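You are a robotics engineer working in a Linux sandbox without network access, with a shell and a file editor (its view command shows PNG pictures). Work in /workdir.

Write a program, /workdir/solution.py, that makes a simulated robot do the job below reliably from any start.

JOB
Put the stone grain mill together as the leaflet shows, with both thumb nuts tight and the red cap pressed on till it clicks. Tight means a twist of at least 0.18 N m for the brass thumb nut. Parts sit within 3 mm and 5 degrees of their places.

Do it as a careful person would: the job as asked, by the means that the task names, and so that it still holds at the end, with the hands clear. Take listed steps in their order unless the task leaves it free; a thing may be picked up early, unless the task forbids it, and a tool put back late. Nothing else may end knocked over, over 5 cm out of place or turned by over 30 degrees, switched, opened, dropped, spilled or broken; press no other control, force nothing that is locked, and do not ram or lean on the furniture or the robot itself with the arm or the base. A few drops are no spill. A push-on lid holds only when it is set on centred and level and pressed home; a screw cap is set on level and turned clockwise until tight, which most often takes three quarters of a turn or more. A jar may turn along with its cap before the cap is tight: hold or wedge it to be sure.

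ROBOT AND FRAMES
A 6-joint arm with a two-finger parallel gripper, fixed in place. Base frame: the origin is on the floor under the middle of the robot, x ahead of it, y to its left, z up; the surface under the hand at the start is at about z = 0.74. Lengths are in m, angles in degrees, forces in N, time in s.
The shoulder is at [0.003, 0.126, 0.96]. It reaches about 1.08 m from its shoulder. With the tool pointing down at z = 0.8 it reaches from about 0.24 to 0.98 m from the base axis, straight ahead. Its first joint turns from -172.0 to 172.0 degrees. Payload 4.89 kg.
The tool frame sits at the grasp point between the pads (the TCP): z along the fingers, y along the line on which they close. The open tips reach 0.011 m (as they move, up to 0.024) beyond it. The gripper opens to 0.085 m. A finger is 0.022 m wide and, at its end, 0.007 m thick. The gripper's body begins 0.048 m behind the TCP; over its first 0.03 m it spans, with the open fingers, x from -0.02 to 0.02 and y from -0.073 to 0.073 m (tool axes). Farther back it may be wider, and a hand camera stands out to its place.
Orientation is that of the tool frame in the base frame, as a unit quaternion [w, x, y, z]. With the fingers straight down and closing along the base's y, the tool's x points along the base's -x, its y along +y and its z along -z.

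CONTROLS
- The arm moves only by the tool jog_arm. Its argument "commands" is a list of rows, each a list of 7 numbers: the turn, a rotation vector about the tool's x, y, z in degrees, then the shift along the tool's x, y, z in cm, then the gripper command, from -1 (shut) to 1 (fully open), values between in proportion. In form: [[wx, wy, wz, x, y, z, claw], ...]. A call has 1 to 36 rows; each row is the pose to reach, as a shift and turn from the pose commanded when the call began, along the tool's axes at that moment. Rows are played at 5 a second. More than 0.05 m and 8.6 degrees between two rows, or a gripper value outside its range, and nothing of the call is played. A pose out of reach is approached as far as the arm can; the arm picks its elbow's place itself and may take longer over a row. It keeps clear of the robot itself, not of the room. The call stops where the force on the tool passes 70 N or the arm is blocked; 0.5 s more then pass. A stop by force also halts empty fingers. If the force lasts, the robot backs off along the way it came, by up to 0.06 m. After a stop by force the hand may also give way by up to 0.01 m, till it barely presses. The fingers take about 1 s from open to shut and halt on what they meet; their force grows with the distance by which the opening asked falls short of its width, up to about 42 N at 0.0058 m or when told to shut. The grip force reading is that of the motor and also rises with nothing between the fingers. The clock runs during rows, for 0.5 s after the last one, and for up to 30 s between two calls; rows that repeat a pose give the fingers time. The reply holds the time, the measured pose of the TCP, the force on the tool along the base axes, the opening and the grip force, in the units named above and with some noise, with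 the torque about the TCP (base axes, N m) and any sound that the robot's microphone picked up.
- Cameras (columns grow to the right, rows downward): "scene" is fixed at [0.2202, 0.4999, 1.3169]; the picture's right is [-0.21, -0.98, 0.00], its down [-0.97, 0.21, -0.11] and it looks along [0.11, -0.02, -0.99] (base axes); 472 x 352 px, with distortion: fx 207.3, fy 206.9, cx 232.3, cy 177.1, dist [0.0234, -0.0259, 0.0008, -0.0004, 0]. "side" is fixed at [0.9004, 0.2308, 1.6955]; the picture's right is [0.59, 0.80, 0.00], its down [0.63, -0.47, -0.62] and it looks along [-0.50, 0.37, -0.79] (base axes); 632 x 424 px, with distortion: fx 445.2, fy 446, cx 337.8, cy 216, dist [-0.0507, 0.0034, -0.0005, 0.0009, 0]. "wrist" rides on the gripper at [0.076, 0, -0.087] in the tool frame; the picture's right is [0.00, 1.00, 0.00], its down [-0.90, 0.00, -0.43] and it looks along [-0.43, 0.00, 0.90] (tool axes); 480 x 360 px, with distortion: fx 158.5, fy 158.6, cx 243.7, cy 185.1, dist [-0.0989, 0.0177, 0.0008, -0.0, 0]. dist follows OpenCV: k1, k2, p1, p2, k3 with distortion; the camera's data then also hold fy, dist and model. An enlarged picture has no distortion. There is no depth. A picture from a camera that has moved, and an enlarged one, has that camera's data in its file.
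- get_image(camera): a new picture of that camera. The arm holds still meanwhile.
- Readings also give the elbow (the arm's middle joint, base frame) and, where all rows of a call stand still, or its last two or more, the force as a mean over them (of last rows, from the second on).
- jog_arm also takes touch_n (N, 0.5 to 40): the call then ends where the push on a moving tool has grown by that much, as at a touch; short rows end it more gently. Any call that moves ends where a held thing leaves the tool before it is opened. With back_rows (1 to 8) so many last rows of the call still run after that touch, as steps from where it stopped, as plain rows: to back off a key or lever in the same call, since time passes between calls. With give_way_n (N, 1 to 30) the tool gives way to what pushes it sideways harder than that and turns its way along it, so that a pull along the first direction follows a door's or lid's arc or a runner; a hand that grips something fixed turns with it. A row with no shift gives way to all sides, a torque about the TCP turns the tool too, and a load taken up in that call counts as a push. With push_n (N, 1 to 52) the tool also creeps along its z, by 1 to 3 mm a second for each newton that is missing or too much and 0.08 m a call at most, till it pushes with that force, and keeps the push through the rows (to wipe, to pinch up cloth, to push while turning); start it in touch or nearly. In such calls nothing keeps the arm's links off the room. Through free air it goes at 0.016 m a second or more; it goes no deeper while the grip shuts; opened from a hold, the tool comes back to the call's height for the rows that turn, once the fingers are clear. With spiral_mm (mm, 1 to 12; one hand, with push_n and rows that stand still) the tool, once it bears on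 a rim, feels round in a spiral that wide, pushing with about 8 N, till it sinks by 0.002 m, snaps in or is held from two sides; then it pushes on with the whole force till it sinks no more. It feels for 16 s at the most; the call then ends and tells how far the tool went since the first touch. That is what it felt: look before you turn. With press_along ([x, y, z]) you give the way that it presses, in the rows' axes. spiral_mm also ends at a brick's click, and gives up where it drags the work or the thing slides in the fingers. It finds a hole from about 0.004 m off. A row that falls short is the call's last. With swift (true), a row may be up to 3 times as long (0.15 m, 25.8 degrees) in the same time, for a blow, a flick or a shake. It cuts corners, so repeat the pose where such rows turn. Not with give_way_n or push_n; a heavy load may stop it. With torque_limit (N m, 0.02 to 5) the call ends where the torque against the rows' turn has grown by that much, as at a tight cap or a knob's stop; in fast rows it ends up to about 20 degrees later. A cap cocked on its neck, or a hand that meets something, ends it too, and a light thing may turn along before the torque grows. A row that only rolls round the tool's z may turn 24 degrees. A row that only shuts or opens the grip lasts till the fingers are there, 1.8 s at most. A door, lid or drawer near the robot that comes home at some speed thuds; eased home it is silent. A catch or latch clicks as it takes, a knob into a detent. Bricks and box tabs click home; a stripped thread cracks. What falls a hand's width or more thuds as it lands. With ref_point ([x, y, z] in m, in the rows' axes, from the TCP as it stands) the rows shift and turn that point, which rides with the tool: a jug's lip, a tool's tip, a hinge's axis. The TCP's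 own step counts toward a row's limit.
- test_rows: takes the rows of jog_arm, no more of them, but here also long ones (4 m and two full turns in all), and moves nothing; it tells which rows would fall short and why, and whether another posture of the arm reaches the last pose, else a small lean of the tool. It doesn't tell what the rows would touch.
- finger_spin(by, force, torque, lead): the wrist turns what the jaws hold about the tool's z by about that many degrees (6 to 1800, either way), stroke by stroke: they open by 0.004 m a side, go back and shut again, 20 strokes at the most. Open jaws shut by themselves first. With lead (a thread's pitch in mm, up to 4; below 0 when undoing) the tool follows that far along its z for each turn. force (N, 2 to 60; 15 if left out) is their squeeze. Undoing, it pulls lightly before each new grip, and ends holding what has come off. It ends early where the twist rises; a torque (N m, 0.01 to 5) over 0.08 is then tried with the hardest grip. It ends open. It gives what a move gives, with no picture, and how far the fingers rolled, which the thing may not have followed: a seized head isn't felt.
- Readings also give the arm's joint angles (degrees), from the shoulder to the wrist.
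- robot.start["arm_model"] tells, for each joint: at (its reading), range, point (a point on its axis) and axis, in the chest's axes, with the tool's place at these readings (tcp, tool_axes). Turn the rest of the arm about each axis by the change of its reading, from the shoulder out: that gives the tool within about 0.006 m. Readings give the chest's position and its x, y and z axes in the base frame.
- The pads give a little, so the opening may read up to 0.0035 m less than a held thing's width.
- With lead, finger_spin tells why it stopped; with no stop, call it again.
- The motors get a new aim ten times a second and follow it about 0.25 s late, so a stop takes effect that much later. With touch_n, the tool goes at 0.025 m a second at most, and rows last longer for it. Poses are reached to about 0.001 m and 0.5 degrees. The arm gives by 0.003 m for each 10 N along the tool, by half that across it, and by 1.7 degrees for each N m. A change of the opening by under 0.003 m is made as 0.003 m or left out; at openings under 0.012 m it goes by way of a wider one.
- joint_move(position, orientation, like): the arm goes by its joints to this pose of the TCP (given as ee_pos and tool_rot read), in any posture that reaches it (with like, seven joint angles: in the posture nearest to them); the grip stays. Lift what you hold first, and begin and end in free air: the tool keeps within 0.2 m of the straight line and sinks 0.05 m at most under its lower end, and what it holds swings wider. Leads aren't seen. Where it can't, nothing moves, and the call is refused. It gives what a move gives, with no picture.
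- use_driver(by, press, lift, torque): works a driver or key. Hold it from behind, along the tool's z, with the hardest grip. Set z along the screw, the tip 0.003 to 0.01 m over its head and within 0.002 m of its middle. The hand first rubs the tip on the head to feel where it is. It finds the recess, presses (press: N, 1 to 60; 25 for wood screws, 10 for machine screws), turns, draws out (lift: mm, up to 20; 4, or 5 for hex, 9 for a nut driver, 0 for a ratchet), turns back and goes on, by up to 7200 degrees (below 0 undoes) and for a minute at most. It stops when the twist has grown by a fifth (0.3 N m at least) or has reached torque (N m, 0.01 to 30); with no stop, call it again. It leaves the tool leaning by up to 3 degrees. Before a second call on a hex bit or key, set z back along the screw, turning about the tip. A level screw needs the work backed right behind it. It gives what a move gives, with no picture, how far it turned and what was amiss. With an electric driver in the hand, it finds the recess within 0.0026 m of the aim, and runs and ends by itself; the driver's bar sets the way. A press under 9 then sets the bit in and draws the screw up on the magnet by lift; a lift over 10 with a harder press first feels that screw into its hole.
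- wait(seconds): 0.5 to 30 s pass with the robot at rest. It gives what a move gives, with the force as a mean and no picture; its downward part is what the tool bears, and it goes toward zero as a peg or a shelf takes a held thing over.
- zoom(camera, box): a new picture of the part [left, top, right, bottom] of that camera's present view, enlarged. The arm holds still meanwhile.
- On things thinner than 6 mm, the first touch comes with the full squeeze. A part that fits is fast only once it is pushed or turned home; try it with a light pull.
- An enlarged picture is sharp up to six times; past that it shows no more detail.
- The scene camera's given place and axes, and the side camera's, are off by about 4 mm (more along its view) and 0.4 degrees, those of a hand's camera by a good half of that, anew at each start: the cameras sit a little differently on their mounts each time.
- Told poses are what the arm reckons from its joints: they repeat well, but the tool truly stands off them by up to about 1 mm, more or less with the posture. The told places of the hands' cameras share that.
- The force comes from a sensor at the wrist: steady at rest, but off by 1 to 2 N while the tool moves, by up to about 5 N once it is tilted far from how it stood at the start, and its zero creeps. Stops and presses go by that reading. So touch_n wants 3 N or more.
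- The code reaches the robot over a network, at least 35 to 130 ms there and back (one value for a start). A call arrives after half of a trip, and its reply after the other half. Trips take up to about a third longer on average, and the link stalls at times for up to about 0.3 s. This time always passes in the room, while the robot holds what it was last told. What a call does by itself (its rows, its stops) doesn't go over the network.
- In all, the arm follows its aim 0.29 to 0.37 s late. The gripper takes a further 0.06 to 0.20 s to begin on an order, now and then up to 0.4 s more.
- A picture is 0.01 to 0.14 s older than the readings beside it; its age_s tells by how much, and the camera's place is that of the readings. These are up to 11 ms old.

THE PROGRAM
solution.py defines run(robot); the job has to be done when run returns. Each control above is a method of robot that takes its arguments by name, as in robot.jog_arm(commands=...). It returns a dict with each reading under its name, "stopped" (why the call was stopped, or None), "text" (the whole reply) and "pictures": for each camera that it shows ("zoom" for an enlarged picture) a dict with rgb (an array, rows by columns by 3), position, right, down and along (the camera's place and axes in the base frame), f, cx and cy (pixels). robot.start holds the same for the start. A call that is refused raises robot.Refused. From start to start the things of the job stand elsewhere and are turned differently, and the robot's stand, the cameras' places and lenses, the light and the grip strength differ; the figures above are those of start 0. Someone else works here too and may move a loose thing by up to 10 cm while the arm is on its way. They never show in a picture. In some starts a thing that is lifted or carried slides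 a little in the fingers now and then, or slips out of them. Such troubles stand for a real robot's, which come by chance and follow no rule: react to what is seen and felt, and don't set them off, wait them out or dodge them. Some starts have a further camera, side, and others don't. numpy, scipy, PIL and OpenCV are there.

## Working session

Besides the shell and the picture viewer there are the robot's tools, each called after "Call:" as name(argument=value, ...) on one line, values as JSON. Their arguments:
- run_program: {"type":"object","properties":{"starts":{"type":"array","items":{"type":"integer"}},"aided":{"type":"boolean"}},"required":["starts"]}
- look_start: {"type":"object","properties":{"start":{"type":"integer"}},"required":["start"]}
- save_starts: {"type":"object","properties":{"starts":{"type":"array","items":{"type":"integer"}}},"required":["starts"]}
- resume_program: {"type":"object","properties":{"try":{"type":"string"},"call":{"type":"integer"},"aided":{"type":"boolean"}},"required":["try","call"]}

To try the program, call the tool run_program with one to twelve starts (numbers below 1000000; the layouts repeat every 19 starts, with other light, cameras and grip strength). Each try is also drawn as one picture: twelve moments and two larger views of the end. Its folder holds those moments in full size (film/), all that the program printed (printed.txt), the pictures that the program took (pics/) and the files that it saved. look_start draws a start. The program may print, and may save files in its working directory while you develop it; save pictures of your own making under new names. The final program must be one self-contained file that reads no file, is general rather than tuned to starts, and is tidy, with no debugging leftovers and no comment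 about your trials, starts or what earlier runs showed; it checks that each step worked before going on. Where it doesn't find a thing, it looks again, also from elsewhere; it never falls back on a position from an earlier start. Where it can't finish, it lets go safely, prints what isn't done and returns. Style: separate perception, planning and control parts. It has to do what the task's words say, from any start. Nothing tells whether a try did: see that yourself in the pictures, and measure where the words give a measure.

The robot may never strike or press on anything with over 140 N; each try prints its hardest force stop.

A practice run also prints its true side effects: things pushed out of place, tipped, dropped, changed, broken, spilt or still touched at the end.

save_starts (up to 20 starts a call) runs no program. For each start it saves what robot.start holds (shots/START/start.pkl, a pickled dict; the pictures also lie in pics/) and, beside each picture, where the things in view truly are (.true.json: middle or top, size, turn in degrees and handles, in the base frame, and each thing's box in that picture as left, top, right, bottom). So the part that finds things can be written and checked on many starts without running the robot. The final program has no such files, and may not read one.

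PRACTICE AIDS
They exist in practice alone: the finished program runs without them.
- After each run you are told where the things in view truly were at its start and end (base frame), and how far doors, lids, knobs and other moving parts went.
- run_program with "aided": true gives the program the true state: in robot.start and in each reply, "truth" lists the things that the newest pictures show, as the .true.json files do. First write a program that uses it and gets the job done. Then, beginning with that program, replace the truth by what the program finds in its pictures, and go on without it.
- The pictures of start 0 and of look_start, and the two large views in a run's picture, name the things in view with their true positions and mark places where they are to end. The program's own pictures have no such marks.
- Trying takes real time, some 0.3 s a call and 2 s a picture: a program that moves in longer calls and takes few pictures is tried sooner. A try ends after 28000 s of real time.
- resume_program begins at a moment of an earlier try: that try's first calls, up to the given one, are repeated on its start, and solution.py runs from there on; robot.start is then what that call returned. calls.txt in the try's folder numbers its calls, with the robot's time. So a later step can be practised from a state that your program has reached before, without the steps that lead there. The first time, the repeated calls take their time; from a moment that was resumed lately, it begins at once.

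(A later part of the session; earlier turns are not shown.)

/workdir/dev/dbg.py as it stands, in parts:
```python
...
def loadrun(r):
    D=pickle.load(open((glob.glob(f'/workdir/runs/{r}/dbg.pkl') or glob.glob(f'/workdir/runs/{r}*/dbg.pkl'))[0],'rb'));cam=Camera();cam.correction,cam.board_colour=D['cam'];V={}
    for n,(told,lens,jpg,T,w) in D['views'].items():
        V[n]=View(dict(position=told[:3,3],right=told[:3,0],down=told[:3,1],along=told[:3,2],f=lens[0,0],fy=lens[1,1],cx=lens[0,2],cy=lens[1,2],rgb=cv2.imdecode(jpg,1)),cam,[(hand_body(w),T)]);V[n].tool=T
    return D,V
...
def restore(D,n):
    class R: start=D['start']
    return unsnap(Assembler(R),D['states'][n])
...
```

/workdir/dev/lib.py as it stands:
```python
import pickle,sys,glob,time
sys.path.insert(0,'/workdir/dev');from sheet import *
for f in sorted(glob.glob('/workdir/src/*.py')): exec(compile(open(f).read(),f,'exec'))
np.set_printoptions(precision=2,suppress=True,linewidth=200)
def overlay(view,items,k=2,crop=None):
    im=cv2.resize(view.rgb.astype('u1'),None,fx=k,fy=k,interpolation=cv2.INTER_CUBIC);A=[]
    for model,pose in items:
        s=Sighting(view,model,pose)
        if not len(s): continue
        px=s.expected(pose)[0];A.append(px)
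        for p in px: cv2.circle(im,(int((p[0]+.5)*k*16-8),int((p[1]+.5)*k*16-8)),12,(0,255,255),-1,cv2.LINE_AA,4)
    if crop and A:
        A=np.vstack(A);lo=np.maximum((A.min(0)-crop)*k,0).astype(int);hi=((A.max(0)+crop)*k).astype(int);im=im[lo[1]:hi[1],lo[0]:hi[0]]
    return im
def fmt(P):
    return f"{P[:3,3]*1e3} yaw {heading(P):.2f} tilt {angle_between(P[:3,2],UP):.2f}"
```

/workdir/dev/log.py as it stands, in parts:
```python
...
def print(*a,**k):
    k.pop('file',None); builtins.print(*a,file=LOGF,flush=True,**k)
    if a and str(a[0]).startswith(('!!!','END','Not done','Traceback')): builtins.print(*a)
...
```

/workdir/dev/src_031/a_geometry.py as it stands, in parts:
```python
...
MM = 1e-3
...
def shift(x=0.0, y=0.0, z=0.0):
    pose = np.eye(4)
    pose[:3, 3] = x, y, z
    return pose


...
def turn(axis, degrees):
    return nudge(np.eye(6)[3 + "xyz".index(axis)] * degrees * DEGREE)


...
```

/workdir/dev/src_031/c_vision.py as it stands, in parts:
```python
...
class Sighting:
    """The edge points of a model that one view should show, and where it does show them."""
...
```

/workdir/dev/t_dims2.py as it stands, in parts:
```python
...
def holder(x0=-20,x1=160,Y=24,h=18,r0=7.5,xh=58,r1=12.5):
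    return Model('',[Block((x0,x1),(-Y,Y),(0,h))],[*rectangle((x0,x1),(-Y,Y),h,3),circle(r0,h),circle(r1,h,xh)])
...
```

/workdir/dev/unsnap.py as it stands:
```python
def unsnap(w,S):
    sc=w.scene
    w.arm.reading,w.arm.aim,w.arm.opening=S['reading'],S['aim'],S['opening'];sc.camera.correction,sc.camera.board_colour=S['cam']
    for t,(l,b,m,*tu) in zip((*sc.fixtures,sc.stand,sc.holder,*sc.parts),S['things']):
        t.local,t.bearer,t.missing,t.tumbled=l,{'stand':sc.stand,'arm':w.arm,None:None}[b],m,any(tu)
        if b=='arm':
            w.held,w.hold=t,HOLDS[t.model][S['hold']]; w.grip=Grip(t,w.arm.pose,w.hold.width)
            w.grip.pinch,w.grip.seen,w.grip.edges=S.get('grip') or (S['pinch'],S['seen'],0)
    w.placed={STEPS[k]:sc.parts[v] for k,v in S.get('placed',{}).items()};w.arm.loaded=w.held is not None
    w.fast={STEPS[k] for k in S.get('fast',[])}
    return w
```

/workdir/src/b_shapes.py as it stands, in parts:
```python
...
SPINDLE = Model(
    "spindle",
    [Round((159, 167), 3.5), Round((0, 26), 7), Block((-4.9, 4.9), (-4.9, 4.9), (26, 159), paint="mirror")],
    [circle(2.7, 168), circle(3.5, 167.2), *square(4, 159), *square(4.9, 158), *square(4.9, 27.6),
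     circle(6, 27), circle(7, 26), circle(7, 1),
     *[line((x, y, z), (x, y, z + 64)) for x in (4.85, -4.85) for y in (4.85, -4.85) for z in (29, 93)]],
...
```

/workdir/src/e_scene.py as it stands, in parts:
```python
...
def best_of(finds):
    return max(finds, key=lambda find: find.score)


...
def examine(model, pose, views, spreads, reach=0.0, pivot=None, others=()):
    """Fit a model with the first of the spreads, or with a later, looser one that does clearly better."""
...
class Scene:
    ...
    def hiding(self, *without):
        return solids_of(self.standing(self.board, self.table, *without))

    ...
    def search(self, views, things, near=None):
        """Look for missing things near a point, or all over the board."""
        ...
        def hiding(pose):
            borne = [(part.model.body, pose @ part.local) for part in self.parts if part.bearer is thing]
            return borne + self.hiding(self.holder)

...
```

```bash
cd /workdir; cp -r src dev/src_034; sed -n 1,40p runs/034_start133/log.txt | cut -c1-200; grep -n "spindle" runs/034_start133/log.txt | cut -c1-160 | head -60; cat > /tmp/t10.py <<'E'
exec(open('/workdir/dev/dbg.py').read().split("if __name__")[0])
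import re
part=int(sys.argv[1])
fs_=sorted(glob.glob('/workdir/runs/02[3678]_*/dbg.pkl')+glob.glob('/workdir/runs/03[14]_*/dbg.pkl'),key=lambda f:int(re.search(r'start(\d+)',f)[1])%19)
for f in fs_[part::2]:
    r=f.split('/')[3]
    D,V=loadrun(r); n=min(k for k in D['states'] if k!='end'); w=restore(D,n); sc=w.scene
    ns=[k for k in sorted(V) if k<n]
    views=[V[k] for k in ns[-12:-5]]
    out=[]
    H=sc.holder.pose
    oth=sc.hiding(sc.parts[3],sc.holder)
    def at(P): return best_of([examine(SPINDLE,P@shift(z=4*MM)@turn('z',y),views,sc.RESTING,4*MM,others=oth) for y in (0,22,45,67)])
    for P in (H,H@shift(0.125,0.0),H@shift(0.02,0.0),H@shift(0.1,0.015)):
        g=at(P); out.append('%2.0f/%2.0f/%2.0f'%(g.edges*100,g.paint*100,g.shown*100))
    out.append('| shown')
    for t in [sc.holder,*sc.parts]:
        if t.local is None: continue
        o=sc.hiding(t,sc.holder)
        out.append('%3.0f'%(100*max(len(Sighting(v,t.model,t.pose,o)) for v in views)/sum(len(e[0]) for e in t.model.edges)))
    print('%2d'%(int(re.search(r'start(\d+)',r)[1])%19),r[-8:].rjust(8),*out,flush=True)
E
(python3 /tmp/t10.py 0 > /tmp/o0 2>&1 & python3 /tmp/t10.py 1 > /tmp/o1 2>&1; wait); sort -n /tmp/o0 /tmp/o1
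```

```text
survey [] #0 t=0
  SHORT 8 34 [ 0.17 -0.31  4.25  0.18  0.31  0.02] t: 25.0 | ee_pos: [0.3424, 0.5047, 1.106] | tool_rot: [-0.07, -0.491, 0.867, -0.041] | ft_force: [0.2, -0.1, -0.2] | ft_torque: [0.03, 0.02, 0.0] | g
  SHORT 9 17 [ 0.52 -0.04  4.48 -0.    0.41 -0.07] t: 29.2 | ee_pos: [0.0293, 0.5068, 1.0471] | tool_rot: [0.058, 0.706, -0.704, 0.058] | ft_force: [-0.1, -0.2, 0.0] | mean force: [-0.54, -0.52, -0.19
  cam [-0.93 -0.98 -0.18 -0.12  0.15  0.14] stand [369.18 494.33 753.23] yaw 177.2 tilt 0.0 missing ['spindle']
do ['flour catcher'] #32 t=74
find_missing ['spindle'] #32
   spindle found [500.47 710.17  -2.32] yaw -83.0 tilt 91.2 cpu 77 [([-0.008, 0.62, 0.84], 0)]
shift_stand [] #60 t=151
pick ['sleeve'] #60 t=151
    see sleeve #64 e0.74 p0.48 s1.29 d[-0.26 -0.02 -0.31 -0.08  0.07 -3.27]
    review stand e0.68 p0.80 s0.70
    see sleeve #73 e0.54 p0.27 s1.08 d[ 1.83  0.23 -1.66  0.06 -0.17 -0.  ]
    in hand  d [-0.36  0.19  0.01  0.19  0.12  0.02] true-believed [ 0.54 -0.6   0.81] tilt 0/0.2
  held sleeve hold 0 w 18.1 lean -0 F [ 0.56 -0.5  -0.69]
set_down [] #74 t=205
    review stand e0.70 p0.83 s0.46
    see sleeve #78 e0.64 p0.53 s1.29 d[ 1.46  0.02 -2.29 -0.02  0.25 -0.  ]
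    see sleeve #78 e0.64 p0.53 s1.29 d[-0.18 -0.06 -0.07 -0.21  0.11 -0.03]
    in hand  d [ 0.05 -0.01  0.06  0.12 -0.06  0.02] true-believed [ 1.07 -0.19  0.25] tilt 0/0.2
  trim err [-0.35  0.07  0.23] [ 0.11 -0.15  0.2 ]
    #81 jog_ar [5] touch at[157.88  -7.75  -0.5 ] F=[-0.51 -0.81  4.23] T=[ 0.02 -0.01  0.  ] w=18.1 
  LOWER sleeve gap -0.6 in stand [157.88  -7.75  -0.5 ] yaw -87.4 tilt 0.1 F [-0.51 -0.81  4.23]
    see stand #90 e0.75 p0.73 s0.60 d[-0.19 -0.85  0.89  0.06 -0.    0.2 ]
pick ['flour catcher'] #90 t=240
    see flour catcher #95 e0.62 p0.62 s0.85 d[-0.33 -0.51  0.16  0.46  0.04  0.14]
    review stand e0.67 p0.75 s0.11
    see flour catcher #101 e0.61 p0.43 s0.77 d[-0.06  0.86 -0.23 -0.49  0.15 -0.35]
    in hand  d [ 0.07 -0.1  -0.04  0.11 -0.08 -0.08] true-believed [-1.11  0.44  0.45] tilt 0/0.3
  held flour catcher hold 0 w 68.1 lean -8 F [-0.62 -0.75 -1.49]
place ['flour catcher'] #102 t=265
    review stand e0.52 p0.70 s0.09
    see flour catcher #106 e0.59 p0.33 s0.77 d[-0.13  0.9  -0.4   0.    0.16 -0.38]
    see flour catcher #106 e0.59 p0.34 s0.77 d[-0.02 -0.03  0.06  0.17  0.07  0.04]
    in hand  d [-0.26  0.25  0.08  0.   -0.22  0.29] true-believed [-0.85  0.36  0.48] tilt 0/0.7
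  trim err [ 0.7  -0.09  0.68] [-0.01 -0.04  0.19]
inspect ['flour catcher'] #116 t=305
    see stand #121 e0.74 p0.62 s0.50 d[ 0.17  0.36  0.5   0.06  0.   -0.37]
    see flour catcher #121 e0.57 p0.28 s0.53 d[ 0.78 -1.34 -0.07  0.06  0.03  0.12]
  INSPECT flour catcher [  0.75 -38.33  -0.07   0.06   0.03   0.12]
  TRUE flour catcher [  0.8 -72.1  26. ] foot 8 yaw 0.0 tilt 0 | stand [0.369, 0.494, 0.851] 177.0
4:  cam [-0.93 -0.98 -0.18 -0.12  0.15  0.14] stand [369.18 494.33 753.23] yaw 177.2 tilt 0.0 missing ['spindle']
6:find_missing ['spindle'] #32
7:   spindle found [500.47 710.17  -2.32] yaw -83.0 tilt 91.2 cpu 77 [([-0.008, 0.62, 0.84], 0)]
91:do ['spindle'] #213 t=487
92:    see spindle #220 e0.72 p0.66 s0.07 d[ -0.78  -9.77  -2.11  -1.72  -0.44 -10.51]
93:!!! SETBACK no way is found to move the spindle #220
94:do ['spindle'] #221 t=507
95:find_missing ['spindle'] #221
96:   spindle found [580.6  719.45 -11.44] yaw 96.4 tilt 90.2 cpu 59 [([-0.008, 0.62, 0.84], 0)]
97:    see spindle #235 e0.65 p0.00 s0.00 d[ 2.21  2.5  -0.29  0.42  0.19 -0.  ]
98:    improved spindle e0.81 p0.95 s0.20 d[-1.84  1.25 -1.9   4.23 -0.    7.64]
99:!!! SETBACK no way is found to move the spindle #235
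100:do ['spindle'] #236 t=579
101:find_missing ['spindle'] #236
102:   spindle found [576.4  719.13  -5.82] yaw 95.5 tilt 92.6 cpu 131 [([-0.008, 0.62, 0.84], 0)]
104:    see spindle #262 e0.66 p0.92 s0.18 d[ 0.34 -1.86  0.17  0.06  0.06  0.54]
105:!!! SETBACK no way is found to move the spindle #262
106:do ['spindle'] #263 t=701
107:find_missing ['spindle'] #263
108:   spindle found [507.   711.46 -10.37] yaw -82.7 tilt 91.7 cpu 54 [([-0.008, 0.62, 0.84], 0)]
109:    see spindle #275 enan p0.00 s0.01 d[-0.75 -0.56 -0.16  0.03  0.03 -0.01]
110:    improved spindle e0.64 p0.95 s0.28 d[ 0.37  6.87 -1.7  -1.61 -0.69  5.83]
111:!!! SETBACK no way is found to move the spindle #275
112:do ['spindle'] #276 t=770
113:find_missing ['spindle'] #276
114:   spindle found [439.7  469.2  134.14] yaw 5.6 tilt 110.0 cpu 52 [([-0.008, 0.62, 0.84], 0)]
117:pick ['spindle'] #290 t=837
118:    see spindle #294 e0.28 p0.86 s0.68 d[ 0.39  4.27  4.95 -0.03  0.02 -0.08]
119:    improved spindle e0.35 p0.81 s0.62 d[-1.85  1.07  0.7  10.2   0.33  6.  ]
120:!!! SETBACK the spindle isn't where it was #294
121:do ['spindle'] #295 t=850
122:find_missing ['spindle'] #295
123:   spindle found [560.18 707.07  39.13] yaw 93.0 tilt 134.6 cpu 141 [([-0.008, 0.62, 0.84], 0)]
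124:    see spindle #321 e0.30 p0.91 s0.58 d[-0.84  1.01 -0.99 -0.07 -0.41  0.09]
125:    improved spindle e0.45 p0.90 s0.65 d[  4.92  -0.71   0.86 -10.73  -1.72  -8.26]
126:!!! SETBACK no way is found to move the spindle #321
127:do ['spindle'] #322 t=966
128:find_missing ['spindle'] #322
129:   spindle found [568.79 714.31  13.93] yaw 96.6 tilt 103.7 cpu 45 [([-0.008, 0.62, 0.84], 0)]
130:    see spindle #335 e0.46 p0.89 s0.64 d[ 0.81  0.56  2.31  0.38 -0.11 -0.08]
131:!!! SETBACK no way is found to move the spindle #335
132:do ['spindle'] #336 t=1035
133:find_missing ['spindle'] #336
134:   spindle found [538.29 705.25  38.36] yaw 85.5 tilt 51.2 cpu 107 [([-0.008, 0.62, 0.84], 0)]
137:pick ['spindle'] #361 t=1145
138:    see spindle #365 e0.48 p0.90 s0.63 d[-0.13 -0.14 -1.28  0.21  0.13  0.13]
139:    improved spindle e0.53 p0.90 s0.61 d[ 0.04 -0.29 -1.97 -1.8  -0.09  4.53]
140:    review spindle e0.25 p0.95 s0.58
141:Not done: spindle, white ring, runner stone, casing, hopper, sleeve, sleeve, bridge bar, thumb nut, thumb nut, crank, red cap; the fingers missed the spindl
142:!!! SETBACK the fingers missed the spindle #374
 0 _start38 51/97/73 28/86/68 35/93/82 28/95/72 | shown  73  84  88  81  76  94  94  86  70 130 130  83  78  78  90  95
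 0 _start57 48/94/45 30/83/57 29/89/45 32/90/74 | shown  73  85  91  77  44  95  95  81  72 129 130  83  78  78  90  95
 0 _start95 46/96/46 29/85/57 31/92/45 29/93/76 | shown  74  83  87  78  45  94  94  80  70 129 130  83  78  78  90  95
 0 start114 49/94/46 30/88/58 27/89/46 28/94/78 | shown  74  83  91  77  46  95  95  80  72 130 130  83  78  78  90  95
 0 start133 47/94/45 28/88/58 28/90/45 30/94/70 | shown  79  83  88  77  94  94  81  70 129 130  83  80  78  90  96
 1 _start77 53/96/83 21/89/66 37/96/86 20/95/75 | shown  74  81  88  81  83  94  95  81  72 129 130  83  78  78  88  95
 1 start115 52/96/83 23/87/66 36/95/85 20/94/76 | shown  74  81  88  82  83  94  95  80  72 130 130  83  78  78  88  95
 1 start134 53/96/82 22/88/67 32/92/86 22/94/72 | shown  72  83  88  80  82  95  95  80  72 130 130  83  78  78  89  95
 2 _start40 49/96/59 25/87/76 37/93/61 27/93/69 | shown  88  85  86  80  60  95  95  81  72 130 130  83  78  78  87  95
 2 _start78 50/94/50 26/83/75 29/91/45 29/91/64 | shown  88  85  86  80  46  94  94  80  72 130 130  83  78  78  87  95
 2 _start97 51/96/83 28/87/74 38/93/82 31/94/69 | shown  88  84  86  80  82  95  94  85  72 130 130  83  78  78  89  96
 2 start116 50/97/85 28/87/75 35/94/83 37/95/72 | shown  88  86  86  80  85  94  95  86  72 130 130  83  78  78  87  95
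 2 start135 50/95/80 22/87/76 38/93/81 29/94/71 | shown  88  85  86  80  76  95  94  86  72 130 130  83  78  78  88  96
 3 _start41 46/97/48 30/84/54 26/91/47 33/93/48 | shown  74  85  91  79  47  94  94  80  71 130 130  83  78  78  91  96
 3 _start79 50/96/43 39/80/41 27/90/44 35/89/45 | shown  73  85  86  77  43  94  94  80  71 130 129  83  82  82  90  96
 3 _start98 47/96/82 22/91/65 33/94/86 21/95/73 | shown  73  85  86  80  81  95  95  85  72 130 129  83  78  78  89  96
 3 start117 47/96/47 33/86/35 32/93/44 29/92/45 | shown  73  84  88  77  46  94  94  85  71 130 130  83  78  78  94  96
 3 start136 47/96/47 30/82/49 25/92/46 32/92/45 | shown  73  85  88  77  46  94  94  80  71 129 130  83  81  80  90  96
 4 _start42 51/93/48 16/86/85 37/89/51 18/91/85 | shown  94  85  91  77  56  94  95  80  72 130 130  83  78  78  95  95
 4 _start61 54/95/49 19/84/87 36/90/52 19/94/84 | shown  93  84  90  77  49  94  95  80  72 130 130  83  78  78  96  95
 4 start118 54/95/83 16/87/84 35/90/87 24/94/84 | shown  93  85  87  82  83  94  95  80  72 130 130  83  78  78  97  95
 4 start137 55/95/83 17/90/83 39/92/84 12/91/85 | shown  93  84  88  80  83  95  95  80  72 130 130  83  78  78  96  95
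 5 _start43 47/97/46 20/87/87 26/92/47 27/94/79 | shown  94  83  91  77  48  94  95  82  70 130 130  83  78  78  95  95
 5 _start62 49/97/45 19/89/85 29/93/45 25/95/75 | shown  93  83  88  77  46  94  95  82  72 130 130  83  78  78  95  95
 5 start100 51/96/81 16/92/84 38/94/82 17/96/83 | shown  93  83  86  81  81  95  95  86  72 130 130  83  78  78  95  95
 5 start119 47/97/46 19/87/74 26/91/47 21/94/84 | shown  94  83  91  77  46  94  95  82  70 130 130  83  79  80  95  96
 6 _start82 57/94/84 22/86/77 43/89/84 18/91/86 | shown  90  83  86  81  84  94  95  81  72 130 130  83  78  78  86  95
 6 start120 50/95/49 25/82/78 33/91/54 20/94/85 | shown  90  83  86  77  50  94  94  81  73 129 130  83  82  78  87  95
 7 _start83 54/95/85 37/90/57 38/91/88 36/93/78 | shown  73  86  87  80  85  95  95  85  69 130 130  83  78  78  88  95
 7 start121 46/95/46 30/86/58 28/89/47 32/93/74 | shown  73  79  89  80  46  94  95  85  72 130 130  83  78  78  88  95
 8 _start84 50/96/47 18/87/86 35/92/53 19/93/84 | shown  94  81  88  77  57  94  94  81  72 130 130  83  78  78  97  96
 8 start122 51/95/49 18/87/86 36/92/51 19/93/85 | shown  93  81  88  77  47  94  95  81  72 130 130  83  78  78  98  95
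 9 _start47 51/96/83 21/90/66 34/94/85 22/95/76 | shown  74  80  85  80  83  94  95  80  73 130 130  83  78  78  88  96
 9 _start66 51/96/83 21/89/69 29/93/86 22/94/76 | shown  74  80  84  80  83  94  95  80  72 130 130  83  78  78  90  95
 9 start123 44/93/83 21/89/74 23/90/83 21/94/78 | shown  77  83  85  82  83  94  95  80  72 130 130  83  78  78  89  95
10 _start48 49/96/83 19/85/79 32/95/85 15/96/77 | shown  75  85  86  81  82  94  96  80  70 130 130  83  78  78  88  95
10 _start67 51/95/47 23/81/80 35/93/49 23/93/55 | shown  75  86  91  80  46  94  96  79  70 130 130  83  78  78  92  95
10 start124 42/95/83 19/86/78 29/96/83 13/96/77 | shown  77  85  85  81  83  94  95  79  70 130 130  83  78  78  88  96
11 _start68 46/96/46 23/89/63 27/91/46 18/96/47 | shown  93  83  86  77  43  94  96  80  71 129 130  83  78  78  95  96
11 start125 48/96/46 18/83/63 26/91/46 13/88/49 | shown  93  83  86  77  45  94  94  80  70 130 130  83  78  82  95  95
12 _start88 52/92/85 13/88/83 32/94/85  9/93/83 | shown  93  87  85  82  83  94  95  81  72 130 130  83  78  78  95  95
12 start126 48/95/51 17/87/63 25/89/46 18/93/48 | shown  93  87  89  77  46  94  94  80  72 130 130  83  78  78  95  96
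13 _start70 46/96/48 19/86/84 25/92/48 27/94/82 | shown  93  83  87  79  47  94  94  84  73 129 130  83  78  78  99  95
13 _start89 51/95/84 25/87/86 39/93/83 22/91/86 | shown  93  86  87  84  94  94  84  72 130 129  83  78  78  99  95
13 start127 50/95/45 21/90/86 31/89/46 21/95/77 | shown  93  86  87  45  94  95  84  71 130 130  83  78  78 100  95
14 _start90 50/97/48 31/84/52 31/93/47 27/94/32 | shown  73  81  91  80  47  94  95  80  71 130 130  83  78  80  88  96
14 start128 51/96/68 20/90/60 37/95/75 13/96/71 | shown  73  86  86  80  67  94  94  81  72 130 130  83  78  78  88  96
15 _start91 54/96/83 22/86/79 41/93/84 33/93/72 | shown  89  79  85  81  83  94  95  81  73 129 130  83  78  78  87  96
15 start110 51/96/47 21/83/69 27/90/49 23/90/38 | shown  89  80  85  80  47  94  94  81  72 130 130  83  78  78  95  96
15 start129 51/96/46 22/81/73 35/92/45 33/88/36 | shown  89  79  85  80  46  94  95  81  72 130 130  83  78  78  87  96
16 _start92 51/97/52 25/89/58 37/94/51 28/95/61 | shown  73  85  89  80  53  94  95  81  71 130 130  83  78  78  90  95
16 start111 53/97/48 30/87/49 32/93/46 26/95/39 | shown  74  85  89  80  48  95  94  81  73 130 130  83  78  78  91  95
16 start130 57/96/83 25/90/69 39/93/83 22/96/76 | shown  75  85  87  82  83  94  95  81  72 130 130  83  78  78  90  95
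17 start131 39/93/30 39/75/16 27/87/24 42/94/32 | shown  58  79  91  81  27  95  95  81  70 130 130  83  78  78  59  95
18 _start56 49/95/47 16/87/61 28/93/46 12/90/51 | shown  94  83  88  77  49  94  95  80  71 130 130  83  82  82  95  96
18 _start75 50/96/45 19/82/62 26/90/48 25/93/51 | shown  93  83  88  77  45  94  94  80  71 130 130  83  82  82  95  96
18 _start94 52/98/48 17/89/67 31/92/51 18/95/58 | shown  93  86  89  80  46  95  94  80  71 130 129  83  78  78  95  95
18 start132 51/95/47 16/79/67 29/90/47 14/80/52 | shown  94  83  88  77  47  94  94  80  71 130 130  83  82  82  95  96
```

```bash
cd /workdir; grep -n -A26 "^pick \['hopper" runs/034_start130/log.txt | cut -c1-170; cat /tmp/t8.py; grep -h "see holder" runs/0[23]*/log.txt | cut -c1-60 | head -30
```

```text
168:pick ['hopper'] #319 t=645
169-    see hopper #323 e0.76 p0.89 s0.68 d[-0.38 -0.45 -0.06  0.95 -0.48  1.29]
170-    see hopper #330 e0.77 p0.86 s0.37 d[-5.28  1.   -2.07 -0.01  1.69 -0.88]
171-    in hand  d [-0.04 -0.16  0.06  0.43 -0.28  0.03] true-believed [-4.72 -1.37  1.9 ] tilt 0/0.5
172-  held hopper hold 0 w 2.7 lean 40 F [-0.78  1.57 -2.42]
173-place ['hopper'] #331 t=669
174-    review stand e0.35 p0.41 s0.26
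175-    see hopper #334 e0.76 p0.84 s0.39 d[-5.38  1.76 -1.23  0.55  0.71 -1.08]
176-    see hopper #334 e0.72 p0.87 s0.41 d[-0.09 -0.08 -1.37  1.82 -0.65 -0.15]
177-    in hand SLID d [ 0.14  0.92 -0.25  1.67  1.02 -0.18] true-believed [-5.08 -2.14  0.92] tilt 1/2.1
178-  trim err [-0.63 -0.3  -0.47] [-0.41  0.04 -0.26]
179-    #340 jog_ar [5] touch at[  0.62  -2.07 121.23] F=[-0.4  1.2  0.2] T=[-0.22  0.04  0.05] w=2.7 
180-    see hopper #341 e0.77 p0.75 s0.38 d[-6.04  1.09 -1.3   0.5   2.62 -1.04]
181-    see hopper #341 e0.77 p0.75 s0.38 d[ 0.06  0.21 -0.    0.21  0.82  0.25]
182-    in hand  d [-0.16 -0.1   0.03 -0.12  0.59  0.2 ] true-believed [-5.95 -2.63  1.96] tilt 2/0.9
183-    #343 jog_ar [5] touch at[  0.01  -1.77 120.87] F=[-0.9  0.8  0. ] T=[-0.19  0.07  0.04] w=2.7 
184-    #345 jog_ar [5] touch at[  0.61  -1.37 120.87] F=[-1.1  1.6  0.4] T=[-0.24  0.    0.02] w=2.7 
185-    #347 jog_ar [5] touch at[  0.61  -2.57 120.77] F=[-0.6  2.4  0.2] T=[-0.19 -0.02  0.04] w=2.7 
186-    #349 jog_ar [5] touch at[  1.23  -2.28 120.36] F=[-1.1  1.6 -2.4] T=[-0.25 -0.02  0.01] w=2.7 
187-    #351 jog_ar [5] touch at[ -0.91  -1.47 121.49] F=[-0.7  1.9  0.1] T=[-0.21  0.    0.04] w=2.7 
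188-    #353 jog_ar [5] touch at[  0.56  -2.65 121.17] F=[-0.9  2.1  0.4] T=[-0.28 -0.02  0.04] w=2.7 
189-    #355 jog_ar [5] touch at[  0.66  -1.45 120.67] F=[-1.   1.9  0.2] T=[-0.24  0.    0.04] w=2.7 
190-    #357 jog_ar [5] touch at[  1.95  -1.13 120.68] F=[-0.7  1.8 -2. ] T=[-0.29  0.02  0.05] w=2.7 
191-    #359 jog_ar [5] touch at[ -1.62  -3.27 120.99] F=[-0.8  2.4 -0.1] T=[-0.23  0.01  0.04] w=2.7 
192-    #361 jog_ar [5] touch at[ -0.74  -0.35 120.83] F=[-0.3  2.2  0.1] T=[-0.3   0.04  0.1 ] w=2.7 
193-    #363 jog_ar [5] touch at[  1.34  -3.17 120.84] F=[-1.1  1.5 -0.5] T=[-0.24  0.01  0.03] w=2.7 
194-    #365 jog_ar [5] touch at[  1.94  -0.87 120.44] F=[-0.8  1.8 -0.3] T=[-0.16  0.06  0.06] w=2.7 
import glob,re,collections,numpy as np
S=collections.defaultdict(list)
for f in sorted(glob.glob('/workdir/runs/02[678]_*/log.txt')+glob.glob('/workdir/runs/03[14]_*/log.txt')):
    L=open(f).read().split('\n'); r=f.split('/')[3]
    for i,l in enumerate(L):
        m=re.match(r"(pick|inspect) \['([^']*)'",l)
        if m:
            nm=m[2]; j=i+1; best=None; ok=True; pic=None
            while j<len(L) and not re.match(r"(do|place|set_down|pick|inspect|spin|press|push|END)",L[j]):
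                s=re.match(r"    (see|improved) (.*?) (?:#(\d+) )?e([\d.]+|nan) p([\d.]+) s([\d.]+)",L[j])
                if s and s[2]==nm:
                    if m[1]=='inspect' or pic is None or s[3] in (pic,None): 
                        pic=pic or s[3]
                        if m[1]=='pick' and best and s[3] is None and best[3]: pass
                        else: best=[float(s[4]),float(s[5]),float(s[6]),False]
                    elif best: best[3]=True
                if 'SETBACK' in L[j] and ("isn't where" in L[j] or "isn't seen" in L[j]): ok=False
                j+=1
            if best: S[m[1],nm,ok].append((best[0],best[1],best[2],r))
for k in sorted(S):
    v=sorted(S[k],key=lambda x:np.nan_to_num(x[0]))
    if k[2]: print(k,len(v),'low e',[(x[0],x[3][-3:]) for x in v[:4]],'med',v[len(v)//2][0],'min p',min(x[1] for x in v),'min s',min(x[2] for x in v))
    else: print('   ',k,len(v),[(x[0],x[3][-3:]) for x in v[::-1][:8]])
    see holder #97 e0.74 p0.81 s0.72 d[ 0.27 -0.29  0.14 -0.
    see holder #359 e0.81 p0.84 s0.54 d[ 0.3   0.38 -0.99 -0
    see holder #411 e0.78 p0.80 s0.53 d[-0.05  0.09 -0.28  0
    see holder #463 e0.77 p0.79 s0.52 d[ 0.2   0.04 -0.2  -0
    see holder #515 e0.77 p0.81 s0.53 d[-0.37  0.12  0.21 -0
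    see holder #566 e0.76 p0.80 s0.52 d[ 0.17  0.09 -0.47 -0
    see holder #623 e0.79 p0.79 s0.82 d[-0.57 -0.07  0.05  0
    see holder #629 e0.82 p0.75 s0.50 d[ 0.17 -0.01 -0.33 -0
    see holder #660 e0.77 p0.74 s0.62 d[-0.03 -0.27  0.3  -0
    see holder #703 e0.80 p0.69 s0.73 d[ 0.29 -0.39 -0.22 -0
    see holder #616 e0.77 p0.79 s0.82 d[-0.26  0.03  0.73  0
    see holder #164 e0.75 p0.65 s0.68 d[-0.14  0.87  0.37 -0
    see holder #677 e0.80 p0.79 s0.77 d[-1.88  0.67  0.3   0
    see holder #620 e0.75 p0.83 s0.63 d[ 0.11  0.18  1.53 -0
    see holder #659 e0.78 p0.79 s0.78 d[ 1.17 -0.26 -0.5  -0
    see holder #670 e0.74 p0.68 s0.58 d[-0.36 -0.56  0.57 -0
```

```bash
cd /workdir; cat dev/log.py; grep -n -B3 -A60 "Dropped\|slipped" runs/034_start128/log.txt | cut -c1-170 | head -130
```

```text
# ---------------------------------------------------------------- dev logging
import pickle, time, traceback, re
np.set_printoptions(precision=2, suppress=True, linewidth=200)
import builtins,sys
LOGF=open('log.txt','w')
def print(*a,**k):
    k.pop('file',None); builtins.print(*a,file=LOGF,flush=True,**k)
    if a and str(a[0]).startswith(('!!!','END','Not done','Traceback')): builtins.print(*a)
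W=None; TRUTH={}; NPIC=[0]; OV=[]
TN={'beech mill stand':STAND,'bronze bush':BUSH,'flat-sided bed stone':BED,'steel spindle':SPINDLE,'white spacer ring':RING,'round runner stone':RUNNER,'beech casing':CASING,'copper hopper':HOPPER,'dark bridge bar':BRIDGE,'black crank':CRANK,'flour catcher':DRAWER,'black sleeve':SLEEVE,'brass thumb nut':NUT,'red spindle cap':CAP}
def fmt(P): return f"{P[:3,3]*1e3} yaw {heading(P):.1f} tilt {angle_between(P[:3,2],UP):.1f}"
def stepf(a,b): return step_between(a,b)*[1e3,1e3,1e3,57.3,57.3,57.3]
class Spy:
    def __init__(s,r): s.r=r; s.start=r.start; s.Refused=r.Refused; s.n=0
    def __getattr__(s,k):
        f=getattr(s.r,k)
        def g(**a):
            o=f(**a); s.n+=1
            if k=='zoom': NPIC[0]=s.n; TRUTH['last']=o.get('truth',[])
            extra={x:y for x,y in a.items() if x!='commands'}
            snd=re.findall(r'heard[^\n]*',o['text'])
            if snd or k not in('zoom',) and (k!='jog_arm' or 'push_n' in a or o.get('stopped')):
                st=o.get('stopped'); st='touch' if st and 'as much as was asked' in st else st
                hp=(inv(W.scene.stand.pose)@shift(*o['ee_pos'])@shift(*W.arm.pose[:3,:3]@W.held.local[:3,3]))[:3,3]*1e3 if W.held and k!='zoom' else ''
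                print(f"    #{s.n} {k[:6]} {list(extra.values())} {st} at{hp} F={np.array(o.get('mean force',o.get('ft_force')))} T={np.array(o.get('ft_torque'))} w={o.get('grip_width',0)*1e3:.1f} {snd or ''}")
                if k=='finger_spin': print('      tool z',(o['ee_pos'][2]-W.scene.ground)*1e3,[l for l in o['text'].split('\n') if 'roll' in l])
            if k=='jog_arm' and not o.get('stopped'):
                r=a['commands'][-1]; e=stepf(W.arm.aim@nudge(np.r_[np.array(r[3:6])/100,np.array(r[:3])*DEGREE]),shift(*o['ee_pos'])@nudge(np.r_[0,0,0,Rotation.from_quat(np.roll(o['tool_rot'],-1)).as_rotvec()]))
                if np.abs(e).max()>3 and 'push_n' not in a: print('  SHORT',s.n,len(a['commands']),e,o['text'].replace('\n',' | ')[:900])
            return o
        return g
_examine=examine
QUIET=[0];REV=[0]
def examine(model,pose,views,spreads,*a,**k):
    f=_examine(model,pose,views,spreads,*a,**k)
    if QUIET[0]==1 and REV[0] and (f.shown>.4 and f.score<.6 or model is STAND): print(f"    review {model.name} e{f.edges:.2f} p{f.paint:.2f} s{f.shown:.2f}")
    if not QUIET[0]:
        print(f"    see {model.name} #{NPIC[0]} e{f.edges:.2f} p{f.paint:.2f} s{f.shown:.2f} d{stepf(pose@shift(*model.body.middle),f.pose@shift(*model.body.middle))}") if model not in Scene.LOOKALIKES or a[:1] else 0
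        OV.append((NPIC[0],model.name,f.pose,pose,[v.n for v in views]))
    return f
_improve=improve
def improve(find,views,*a,**k):
    QUIET[0]+=1; f=_improve(find,views,*a,**k); QUIET[0]-=1
    if not QUIET[0] and f is not find:
        m=shift(*f.model.body.middle); print(f"    improved {f.model.name} e{f.edges:.2f} p{f.paint:.2f} s{f.shown:.2f} d{stepf(find.pose@m,f.pose@m)}"); OV.append((NPIC[0],f.model.name,f.pose,find.pose,[v.n for v in views]))
    return f
VIEWS={}
def wrap(cls,name,quiet=False,after=None,say=True):
    f=getattr(cls,name)
    def g(self,*a,**k):
        if say: print(f"{name} {[getattr(getattr(x,'model',None),'name','') for x in a if hasattr(x,'model')]} #{W.arm.robot.n} t={W.arm.reading['t']:.0f}")
        QUIET[0]+=quiet; REV[0]=name=='review'
        try: r=f(self,*a,**k)
        finally: QUIET[0]-=quiet; REV[0]=0
        if after: after(self,r,*a)
        return r
    setattr(cls,name,g)
_rg=Worker.regroup
def rg(w): print('!!! SETBACK',w.setback,f'#{w.arm.robot.n}'); _rg(w)
Worker.regroup=rg
def a_look(w,v,*a):
    v.n=NPIC[0]; VIEWS[v.n]=(v.told,v.lens,cv2.imencode('.jpg',v.rgb.astype('u1'),[1,97])[1],w.arm.pose,w.arm.width)
def a_survey(w,r): print('  cam',stepf(SAME,w.scene.camera.correction),'stand',fmt(w.scene.stand.pose),'missing',[t.model.name for t in w.scene.missing])
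def a_pick(w,r,t,s): print('  held',t.model.name,'hold',HOLDS[t.model].index(w.hold),'w %.1f'%(w.arm.width*1e3),'lean %.0f'%np.degrees(np.arcsin(w.arm.pose[2,0])),'F',w.arm.force)
def a_lower(w,r,st): print('  LOWER',w.held.model.name,'gap %.1f'%((w.held.pose-st.poses[0])[2,3]*1e3),'in stand',fmt(inv(w.scene.stand.pose)@w.held.pose),'F',w.arm.force)
def a_align(a,r,tool,p):
    if W.held: print('  trim err',(carry(a.pose,p)-carry(tool,p))*1e3,stepf(tool,a.pose)[3:])
def a_inspect(w,r,st):
    L=inv(w.scene.stand.pose)@r; m=min((stepf(st.place,p) for p in st.model.turned(L,2)),key=lambda s:norm(s[3:])); print('  INSPECT',st.model.name,m)
    T=TRUTH['last']; S=[t for t in T if 'stand' in t['name']]
    for t in T if S else []:
        d=carry(inv(shift(*S[0]['centre'][:2],S[0]['foot_top_z'][0])@turn('z',S[0]['yaw'])),np.array(t['centre']))*1e3
        if TN.get(t['name']) is st.model and norm(np.array(t['centre'])-carry(r,st.model.body.middle))<.03: print('  TRUE',t['name'],d.round(1),'foot',round((t['foot_top_z'][0]-S[0]['foot_top_z'][0])*1e3),'yaw',t['yaw']-S[0]['yaw'],'tilt',t['tilt'],'| stand',S[0]['centre'],S[0]['yaw'])
def a_review(sc,r,*a):
    if not r: print('  review missing',[t.model.name for t in sc.missing])
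_mh=Worker.measure_held
def mh(w):
    l=w.held.local; r=_mh(w); T=[t for t in TRUTH['last'] if TN.get(t['name']) is w.held.model and norm(t['centre']-w.held.middle)<.03]; P=w.grip.pinch
    print('    in hand','SLID'*r,'d',stepf(P,w.held.local@inv(l)@P),*[f"true-believed {(w.arm.pose@P)[:3,:3].T@(t['centre']-w.held.middle)*1e3} tilt {t['tilt']}/{angle_between(w.held.pose[:3,2],UP):.1f}" for t in T]); return r
Worker.measure_held=mh
wrap(Worker,'look',after=a_look,say=False); wrap(Worker,'survey',True,a_survey); _fm=Worker.find_missing
def fm(w):
    M=w.scene.missing
    if M:
        STATES[w.arm.robot.n]=snap(w); t0=time.process_time()
        print('find_missing',[t.model.name for t in M],f'#{w.arm.robot.n}'); QUIET[0]+=1; REV[0]=0
        try: _fm(w)
        finally: QUIET[0]-=1
        for t in M:
            print('  ',t.model.name,'STILL MISSING' if t.missing else 'found '+fmt(shift(z=-w.scene.ground)@t.pose@shift(*t.model.body.middle)),'cpu %.0f'%(time.process_time()-t0),[(x['centre'],x['tilt']) for x in TRUTH['last'] if TN.get(x['name']) is t.model])
            if not t.missing: OV.append((NPIC[0],t.model.name,t.pose,t.pose,sorted(VIEWS)[-3:]))
Worker.find_missing=fm
wrap(Worker,'pick',after=a_pick); wrap(Worker,'set_down'); wrap(Worker,'put_away'); wrap(Worker,'abandon'); wrap(Assembler,'inspect',after=a_inspect); wrap(Assembler,'place'); wrap(Assembler,'spin_nut'); wrap(Assembler,'press_cap'); wrap(Assembler,'push_drawer'); wrap(Assembler,'shift_stand'); wrap(Scene,'review',True,a_review,False)
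wrap(Worker,'lower',after=a_lower,say=False); wrap(Arm,'trim',after=a_align,say=False); wrap(Assembler,'do')
_init=Worker.__init__
def init(self,robot):
    global W
    W=self; _init(self,robot)
Worker.__init__=init
STATES={}
def snap(w):
    sc=w.scene; ths=(*sc.fixtures,sc.stand,sc.holder,*sc.parts)
    return dict(things=[(t.local,'stand' if t.bearer is sc.stand else 'arm' if t.bearer else None,t.missing,t.tumbled) for t in ths],reading={k:v for k,v in w.arm.reading.items() if k not in('pictures','truth')},aim=w.arm.aim,opening=w.arm.opening,
        placed={STEPS.index(k):sc.parts.index(v) for k,v in w.placed.items()},fast=[STEPS.index(k) for k in w.fast],grip=(w.grip.pinch,w.grip.seen,w.grip.edges) if w.held else None,hold=HOLDS[w.held.model].index(w.hold) if w.held else None,cam=(sc.camera.correction,sc.camera.board_colour))
for nm in ('do','place','pick','inspect'):
    def mk(f):
        def g(self,*a,**k):
            STATES[self.arm.robot.n]=snap(self); return f(self,*a,**k)
        return g
    setattr(Assembler,nm,mk(getattr(Assembler,nm)))
_run=run
def run(robot):
    t0=time.time()
    try: _run(Spy(robot))
    except Exception: print(traceback.format_exc(limit=-3))
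    print('END real %.0f s, cpu %.0f, sim %.0f s, calls %d'%(time.time()-t0,time.process_time(),W.arm.reading['t'],W.arm.robot.n))
    pickle.dump(dict(views=VIEWS,ov=OV,states={**STATES,'end':snap(W)},start=W.arm.robot.start,cam=(W.scene.camera.correction,W.scene.camera.board_colour)),open('dbg.pkl','wb'))
35-  held bronze bush hold 0 w 27.2 lean -0 F [-0.29  0.32 -1.23]
36-place ['bronze bush'] #103 t=238
37-    #104 jog_ar [] stopped in row 10: the held thing left the tool; the commanded pose is now the measured one at[  22.57 -152.23  135.33] F=[-0.3  0.5 -0.2] T=[-0.04 
38:!!! SETBACK the part has slipped out of the fingers #104
39-do ['bronze bush'] #106 t=246
40-find_missing ['bronze bush'] #106
41-   bronze bush found [336.22 520.83  13.45] yaw -0.4 tilt 0.2 cpu 25 [([0.337, 0.52, 0.765], 0)]
42-    see stand #118 e0.73 p0.79 s0.69 d[-0.38 -0.78  0.68 -0.01  0.07  0.51]
43-pick ['bronze bush'] #118 t=289
44-    see bronze bush #123 e0.73 p0.57 s0.87 d[ 0.56 -0.62  0.24 -0.26 -0.03  5.33]
45-    see bronze bush #123 e0.34 p0.41 s1.02 d[-0.07  0.09 -0.14 -0.14 -0.3  10.74]
46-    review stand e0.65 p0.56 s0.25
47-    see bronze bush #132 e0.73 p0.50 s0.85 d[ 0.5  -0.03 -0.87  0.03  0.03  0.01]
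48-    in hand  d [ 0.05 -0.05  0.07 -0.02  0.06 -0.  ] true-believed [ 0.22 -0.12  1.27] tilt 0/0.2
49-  held bronze bush hold 0 w 27.6 lean 0 F [-0.36  0.28 -1.35]
50-place ['bronze bush'] #133 t=320
51-    review stand e0.68 p0.65 s0.68
52-    see bronze bush #137 e0.73 p0.49 s0.85 d[ 0.89  0.01 -1.15 -0.04 -0.22 -0.01]
53-    see bronze bush #137 e0.73 p0.49 s0.85 d[ 0.08 -0.02 -0.04 -0.04 -0.12 -0.  ]
54-    in hand  d [-0.11 -0.01  0.09  0.02 -0.09  0.  ] true-believed [-0.1  -0.45  0.88] tilt 0/0.2
55-  trim err [-1.06 -0.17 -0.45] [ 0.06 -0.17 -0.  ]
56-    #142 jog_ar [5] touch at[-0.31 -0.11 60.25] F=[ 0.7  0.3 -1.7] T=[-0.07 -0.11 -0.01] w=27.6 
57-    see bronze bush #143 e0.74 p0.46 s0.85 d[ 0.74  0.04 -1.06  0.03 -0.05 -0.  ]
58-    see bronze bush #143 e0.74 p0.46 s0.85 d[ 0.02  0.01 -0.04  0.01  0.02  0.  ]
59-    in hand  d [-0.06  0.01  0.09 -0.    0.    0.  ] true-believed [-0.03  0.57  1.49] tilt 0/0.1
60-    #145 jog_ar [5] touch at[-0.02  0.38 60.96] F=[ 0.  -0.3  0.2] T=[-0.12 -0.08  0.  ] w=27.6 
61-    #147 jog_ar [5] touch at[ 0.14 -0.27 47.86] F=[-1.05 -0.4   3.6 ] T=[-0.06 -0.09  0.  ] w=27.6 
62-  LOWER bronze bush gap -0.1 in stand [ 0.14 -0.27 47.86] yaw 110.0 tilt 0.2 F [-1.05 -0.4   3.6 ]
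63-inspect ['bronze bush'] #149 t=347
64-    see stand #155 e0.69 p0.78 s0.86 d[ 0.17 -0.02  0.5   0.09  0.1  -0.03]
65-    see bronze bush #155 e0.72 p0.71 s0.80 d[ 0.08 -0.2  -1.   -0.29  0.08 -0.98]
66-  INSPECT bronze bush [ 0.23  0.15 -1.    0.02 -0.3  -0.98]
67-  TRUE bronze bush [-0.  0. 61.] foot 48 yaw -65.0 tilt 0 | stand [0.272, 0.707, 0.851] 14.0
68-do ['bed stone'] #155 t=354
69-    see stand #161 e0.69 p0.77 s0.69 d[ 0.27 -0.23  0.43 -0.    0.02  0.02]
70-pick ['bed stone'] #161 t=362
71-    see bed stone #166 e0.67 p0.54 s0.77 d[-0.24 -0.07  0.39  0.18  0.12  1.26]
72-    see bed stone #174 e0.67 p0.38 s0.75 d[ 0.41 -0.37  0.45  0.24  0.12  0.4 ]
73-    in hand  d [ 0.11 -0.07 -0.01 -0.02 -0.23 -0.02] true-believed [ 0.35  0.72 -0.  ] tilt 0/0.3
74-  held bed stone hold 3 w 72.0 lean -0 F [-0.25  0.32 -2.11]
75-place ['bed stone'] #175 t=393
76-    review stand e0.68 p0.66 s0.56
77-    see bed stone #179 e0.71 p0.40 s0.75 d[ 0.25 -0.24  0.38 -0.05  0.03 -0.1 ]
78-    see bed stone #179 e0.71 p0.40 s0.75 d[ 0.01  0.02  0.   -0.08  0.04 -0.34]
79-    in hand  d [-0.05  0.01  0.03  0.08  0.04  0.23] true-believed [ 0.71  0.39 -0.53] tilt 0/0.1
80-  trim err [-0.21  0.24  0.09] [ 0.09 -0.02  0.03]
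81-  LOWER bed stone gap -1.0 in stand [-0.19  0.09 60.99] yaw -0.0 tilt 0.1 F [-0.32 -0.07  1.85]
82-inspect ['bed stone'] #183 t=414
83-    see stand #188 e0.67 p0.72 s0.71 d[-0.28  0.07  0.31  0.09  0.04 -0.09]
84-    see bed stone #188 e0.75 p0.58 s0.80 d[ 0.19 -0.17 -0.71 -0.24  0.1   0.14]
85-  INSPECT bed stone [ 0.17 -0.21 -0.71 -0.24  0.1   0.11]
86-  TRUE flat-sided bed stone [-0.  0. 72.] foot 62 yaw 0.0 tilt 0 | stand [0.272, 0.707, 0.851] 14.0
87-do ['spindle'] #188 t=418
88-    see stand #194 e0.67 p0.69 s0.94 d[ 0.06 -0.24  0.02  0.02 -0.01  0.07]
89-    see bronze bush #194 e0.77 p0.51 s0.77 d[ 0.16 -0.33 -0.04 -0.01 -0.02  0.  ]
90-pick ['spindle'] #194 t=427
91-    see spindle #198 e0.57 p0.95 s0.84 d[-0.35  0.14 -0.61  0.19 -0.04 -1.98]
92-    see spindle #208 e0.68 p0.88 s0.33 d[ 0.69  0.02 -0.54  0.04 -0.08  0.31]
93-    in hand  d [-0.25 -0.02  0.04 -0.03 -0.15 -0.24] true-believed [ 0.6  -0.29  0.12] tilt 0/0.2
94-  held spindle hold 0 w 9.6 lean -0 F [-0.76  0.31 -1.56]
95-place ['spindle'] #209 t=451
96-    review stand e0.60 p0.79 s1.07
97-    see spindle #213 e0.67 p0.86 s0.41 d[ 0.63  0.01 -1.    0.07  0.23 -0.93]
98-    see spindle #213 e0.67 p0.87 s0.41 d[ 0.09  0.02 -0.09  0.05  0.08 -0.54]
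--
321-    see thumb nut #601 e0.60 p0.41 s0.77 d[ 1.63 -0.01 -1.17  0.02 -3.4  -0.02]
322-    in hand  d [-0.28  0.01 -0.02 -0.   -0.14  0.  ] true-believed [ 1.14 -0.73 -0.93] tilt 0/0.1
323-    #602 jog_ar [8] stopped in row 4: the held thing left the tool; the commanded pose is now the measured one at[ 312.68 -113.18   45.64] F=[-0.8 -0.3 -0.4] T=[ 0.04
324:!!! SETBACK the part has slipped out of the fingers #602
325-do ['thumb nut'] #604 t=1364
326-find_missing ['thumb nut'] #604
327-   thumb nut found [594.   711.41   5.3 ] yaw 2.3 tilt 0.2 cpu 18 [([0.594, 0.711, 0.759], 180), ([0.338, 0.723, 0.943], 0)]
328-    see stand #616 e0.67 p0.72 s0.16 d[-0.09 -0.13  0.35 -0.    0.04  0.02]
329-pick ['thumb nut'] #616 t=1404
330-    see thumb nut #621 e0.62 p0.61 s0.77 d[ 0.55  0.24 -1.01 -0.28 -0.09 -1.43]
331-    see thumb nut #621 e0.46 p0.54 s1.16 d[ -0.34   0.37  -0.     0.31   0.12 -19.3 ]
332-    see thumb nut #630 e0.59 p0.42 s0.77 d[ 1.43  0.04 -1.85 -0.74 -2.07 -0.01]
333-    in hand  d [0.1  0.04 0.09 0.33 0.1  0.01] true-believed [-0.76  0.1  -2.16] tilt 180/0.2
334-  held thumb nut hold 0 w 27.6 lean 0 F [-0.25 -0.2  -0.65]
335-place ['thumb nut'] #631 t=1433
336-    #632 jog_ar [] stopped in row 12: the held thing left the tool; the commanded pose is now the measured one at[251.26 -82.81 253.12] F=[0.3 0.  0. ] T=[ 0.    0.06
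337:!!! SETBACK the part has slipped out of the fingers #632
338-do ['thumb nut'] #634 t=1440
339-find_missing ['thumb nut'] #634
340-   thumb nut found [565.57 671.98   4.74] yaw -2.3 tilt 0.1 cpu 25 [([0.566, 0.671, 0.759], 180), ([0.338, 0.723, 0.943], 0)]
341-    see stand #647 e0.66 p0.73 s0.16 d[-0.08  0.06  0.42  0.01  0.02  0.01]
342-pick ['thumb nut'] #647 t=1495
343-    see thumb nut #652 e0.61 p0.57 s0.78 d[ 0.36 -0.11 -1.02 -0.02 -0.11  4.08]
344-    see thumb nut #652 e0.44 p0.51 s1.15 d[-2.2   0.1   3.27  1.01  4.61  9.77]
345-    see thumb nut #659 e0.56 p0.43 s0.76 d[ 2.33  0.11 -2.51 -0.24 -3.44 -0.01]
346-    in hand  d [-0.16  0.01  0.05 -0.07  0.2   0.01] true-believed [ 0.06  0.64 -2.68] tilt 180/0.2
347-  held thumb nut hold 0 w 27.2 lean -0 F [-0.43 -0.08 -0.72]
348-place ['thumb nut'] #660 t=1520
349-    review stand e0.60 p0.64 s0.16
350-    see thumb nut #664 e0.57 p0.42 s0.76 d[ 2.31  0.13 -2.56 -0.11 -3.92 -0.02]
351-    see thumb nut #664 e0.56 p0.43 s0.76 d[ 0.02  0.08 -0.04 -0.01  0.32 -0.  ]
352-    in hand  d [-0.05  0.    0.04  0.23 -0.09 -0.  ] true-believed [ 0.51  0.36 -3.82] tilt 180/0.5
353-  trim err [-0.19 -0.09  0.3 ] [-0.02  0.21  0.06]
354-  LOWER thumb nut gap -2.7 in stand [-68.18   0.06 188.8 ] yaw 179.9 tilt 0.2 F [-0.41 -0.09 -0.04]
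355-inspect ['thumb nut'] #668 t=1538
356-    see stand #673 e0.69 p0.71 s0.14 d[ 0.18  0.11  0.46  0.02  0.07 -0.04]
357-    see thumb nut #673 e0.33 p0.48 s0.77 d[-5.09 -0.37  3.82  0.68 -0.64  0.15]
358-    improved thumb nut e0.63 p0.60 s0.75 d[  4.49   0.18 -14.54  -0.77   1.02   0.39]
359-    see stand #680 e0.64 p0.78 s0.33 d[-0.14 -0.09 -0.27  0.07  0.04 -0.06]
360-    see thumb nut #680 e0.50 p0.60 s0.78 d[ 0.84  0.27 -6.18  0.62  0.31  0.41]
361-    improved thumb nut e0.72 p0.65 s0.76 d[-0.66 -0.44 -5.2  -0.61 -0.39 -1.56]
362-!!! SETBACK the thumb nut isn't seen in its place #680
363-do ['thumb nut'] #681 t=1563
364-find_missing ['thumb nut'] #681
365-   thumb nut found [205.56 691.19 191.34] yaw -13.3 tilt 179.9 cpu 23 [([0.206, 0.691, 0.943], 180), ([0.338, 0.723, 0.943], 0)]
366-pick ['thumb nut'] #687 t=1576
367-    see thumb nut #692 e0.50 p0.53 s1.10 d[ 0.25 -0.46  0.82 -0.15 -0.37  2.4 ]
368-    see thumb nut #692 e0.32 p0.51 s0.78 d[ 0.9   0.47 -0.5  -0.27 -0.48  1.48]
369-    review stand e0.62 p0.75 s0.37
370-    see thumb nut #701 e0.54 p0.35 s0.52 d[-1.11 -0.   -0.65 -0.05  0.37  0.  ]
371-    in hand  d [ 0.26 -0.02 -0.55  0.05 -0.15 -0.  ] true-believed [-0.09 -0.94  0.71] tilt 180/179.7
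372-  held thumb nut hold 2 w 28.0 lean -55 F [ 0.77  2.14 -0.59]
373-set_down [] #702 t=1636
374-    review stand e0.60 p0.61 s0.22
375-    see thumb nut #706 e0.46 p0.40 s0.53 d[-1.05 -0.01 -0.11 -0.09  0.06  0.  ]
376-    see thumb nut #706 e0.46 p0.39 s0.53 d[-0.14  0.01 -0.01 -0.08 -0.11 -0.  ]
377-    improved thumb nut e0.46 p0.68 s0.88 d[ 0.57  1.    1.34  0.1  -5.85 -0.09]
378-    in hand  d [ 0.3   0.01 -0.07  0.08 -0.    0.  ] true-believed [-0.55 -0.34  0.77] tilt 91/90.2
379-  trim err [ 0.08 -0.09 -0.11] [-0.17  0.22 -0.08]
380-    #708 jog_ar [5] touch at[-150.22  -97.1    13.88] F=[0.64 0.11 4.52] T=[-0.02  0.15 -0.14] w=28.0 
381-  LOWER thumb nut gap -0.2 in stand [-150.22  -97.1    13.88] yaw -117.6 tilt 89.7 F [0.64 0.11 4.52]
382-    see stand #716 e0.74 p0.75 s0.23 d[-0.28 -0.09 -0.3   0.04 -0.02 -0.06]
383-pick ['thumb nut'] #716 t=1672
384-    see thumb nut #721 e0.67 p0.49 s0.77 d[0.04 1.36 0.26 0.03 0.18 0.  ]
385-    see thumb nut #721 e0.20 p0.42 s1.15 d[-0.16  0.08 -0.27  0.03 -0.07  0.  ]
```

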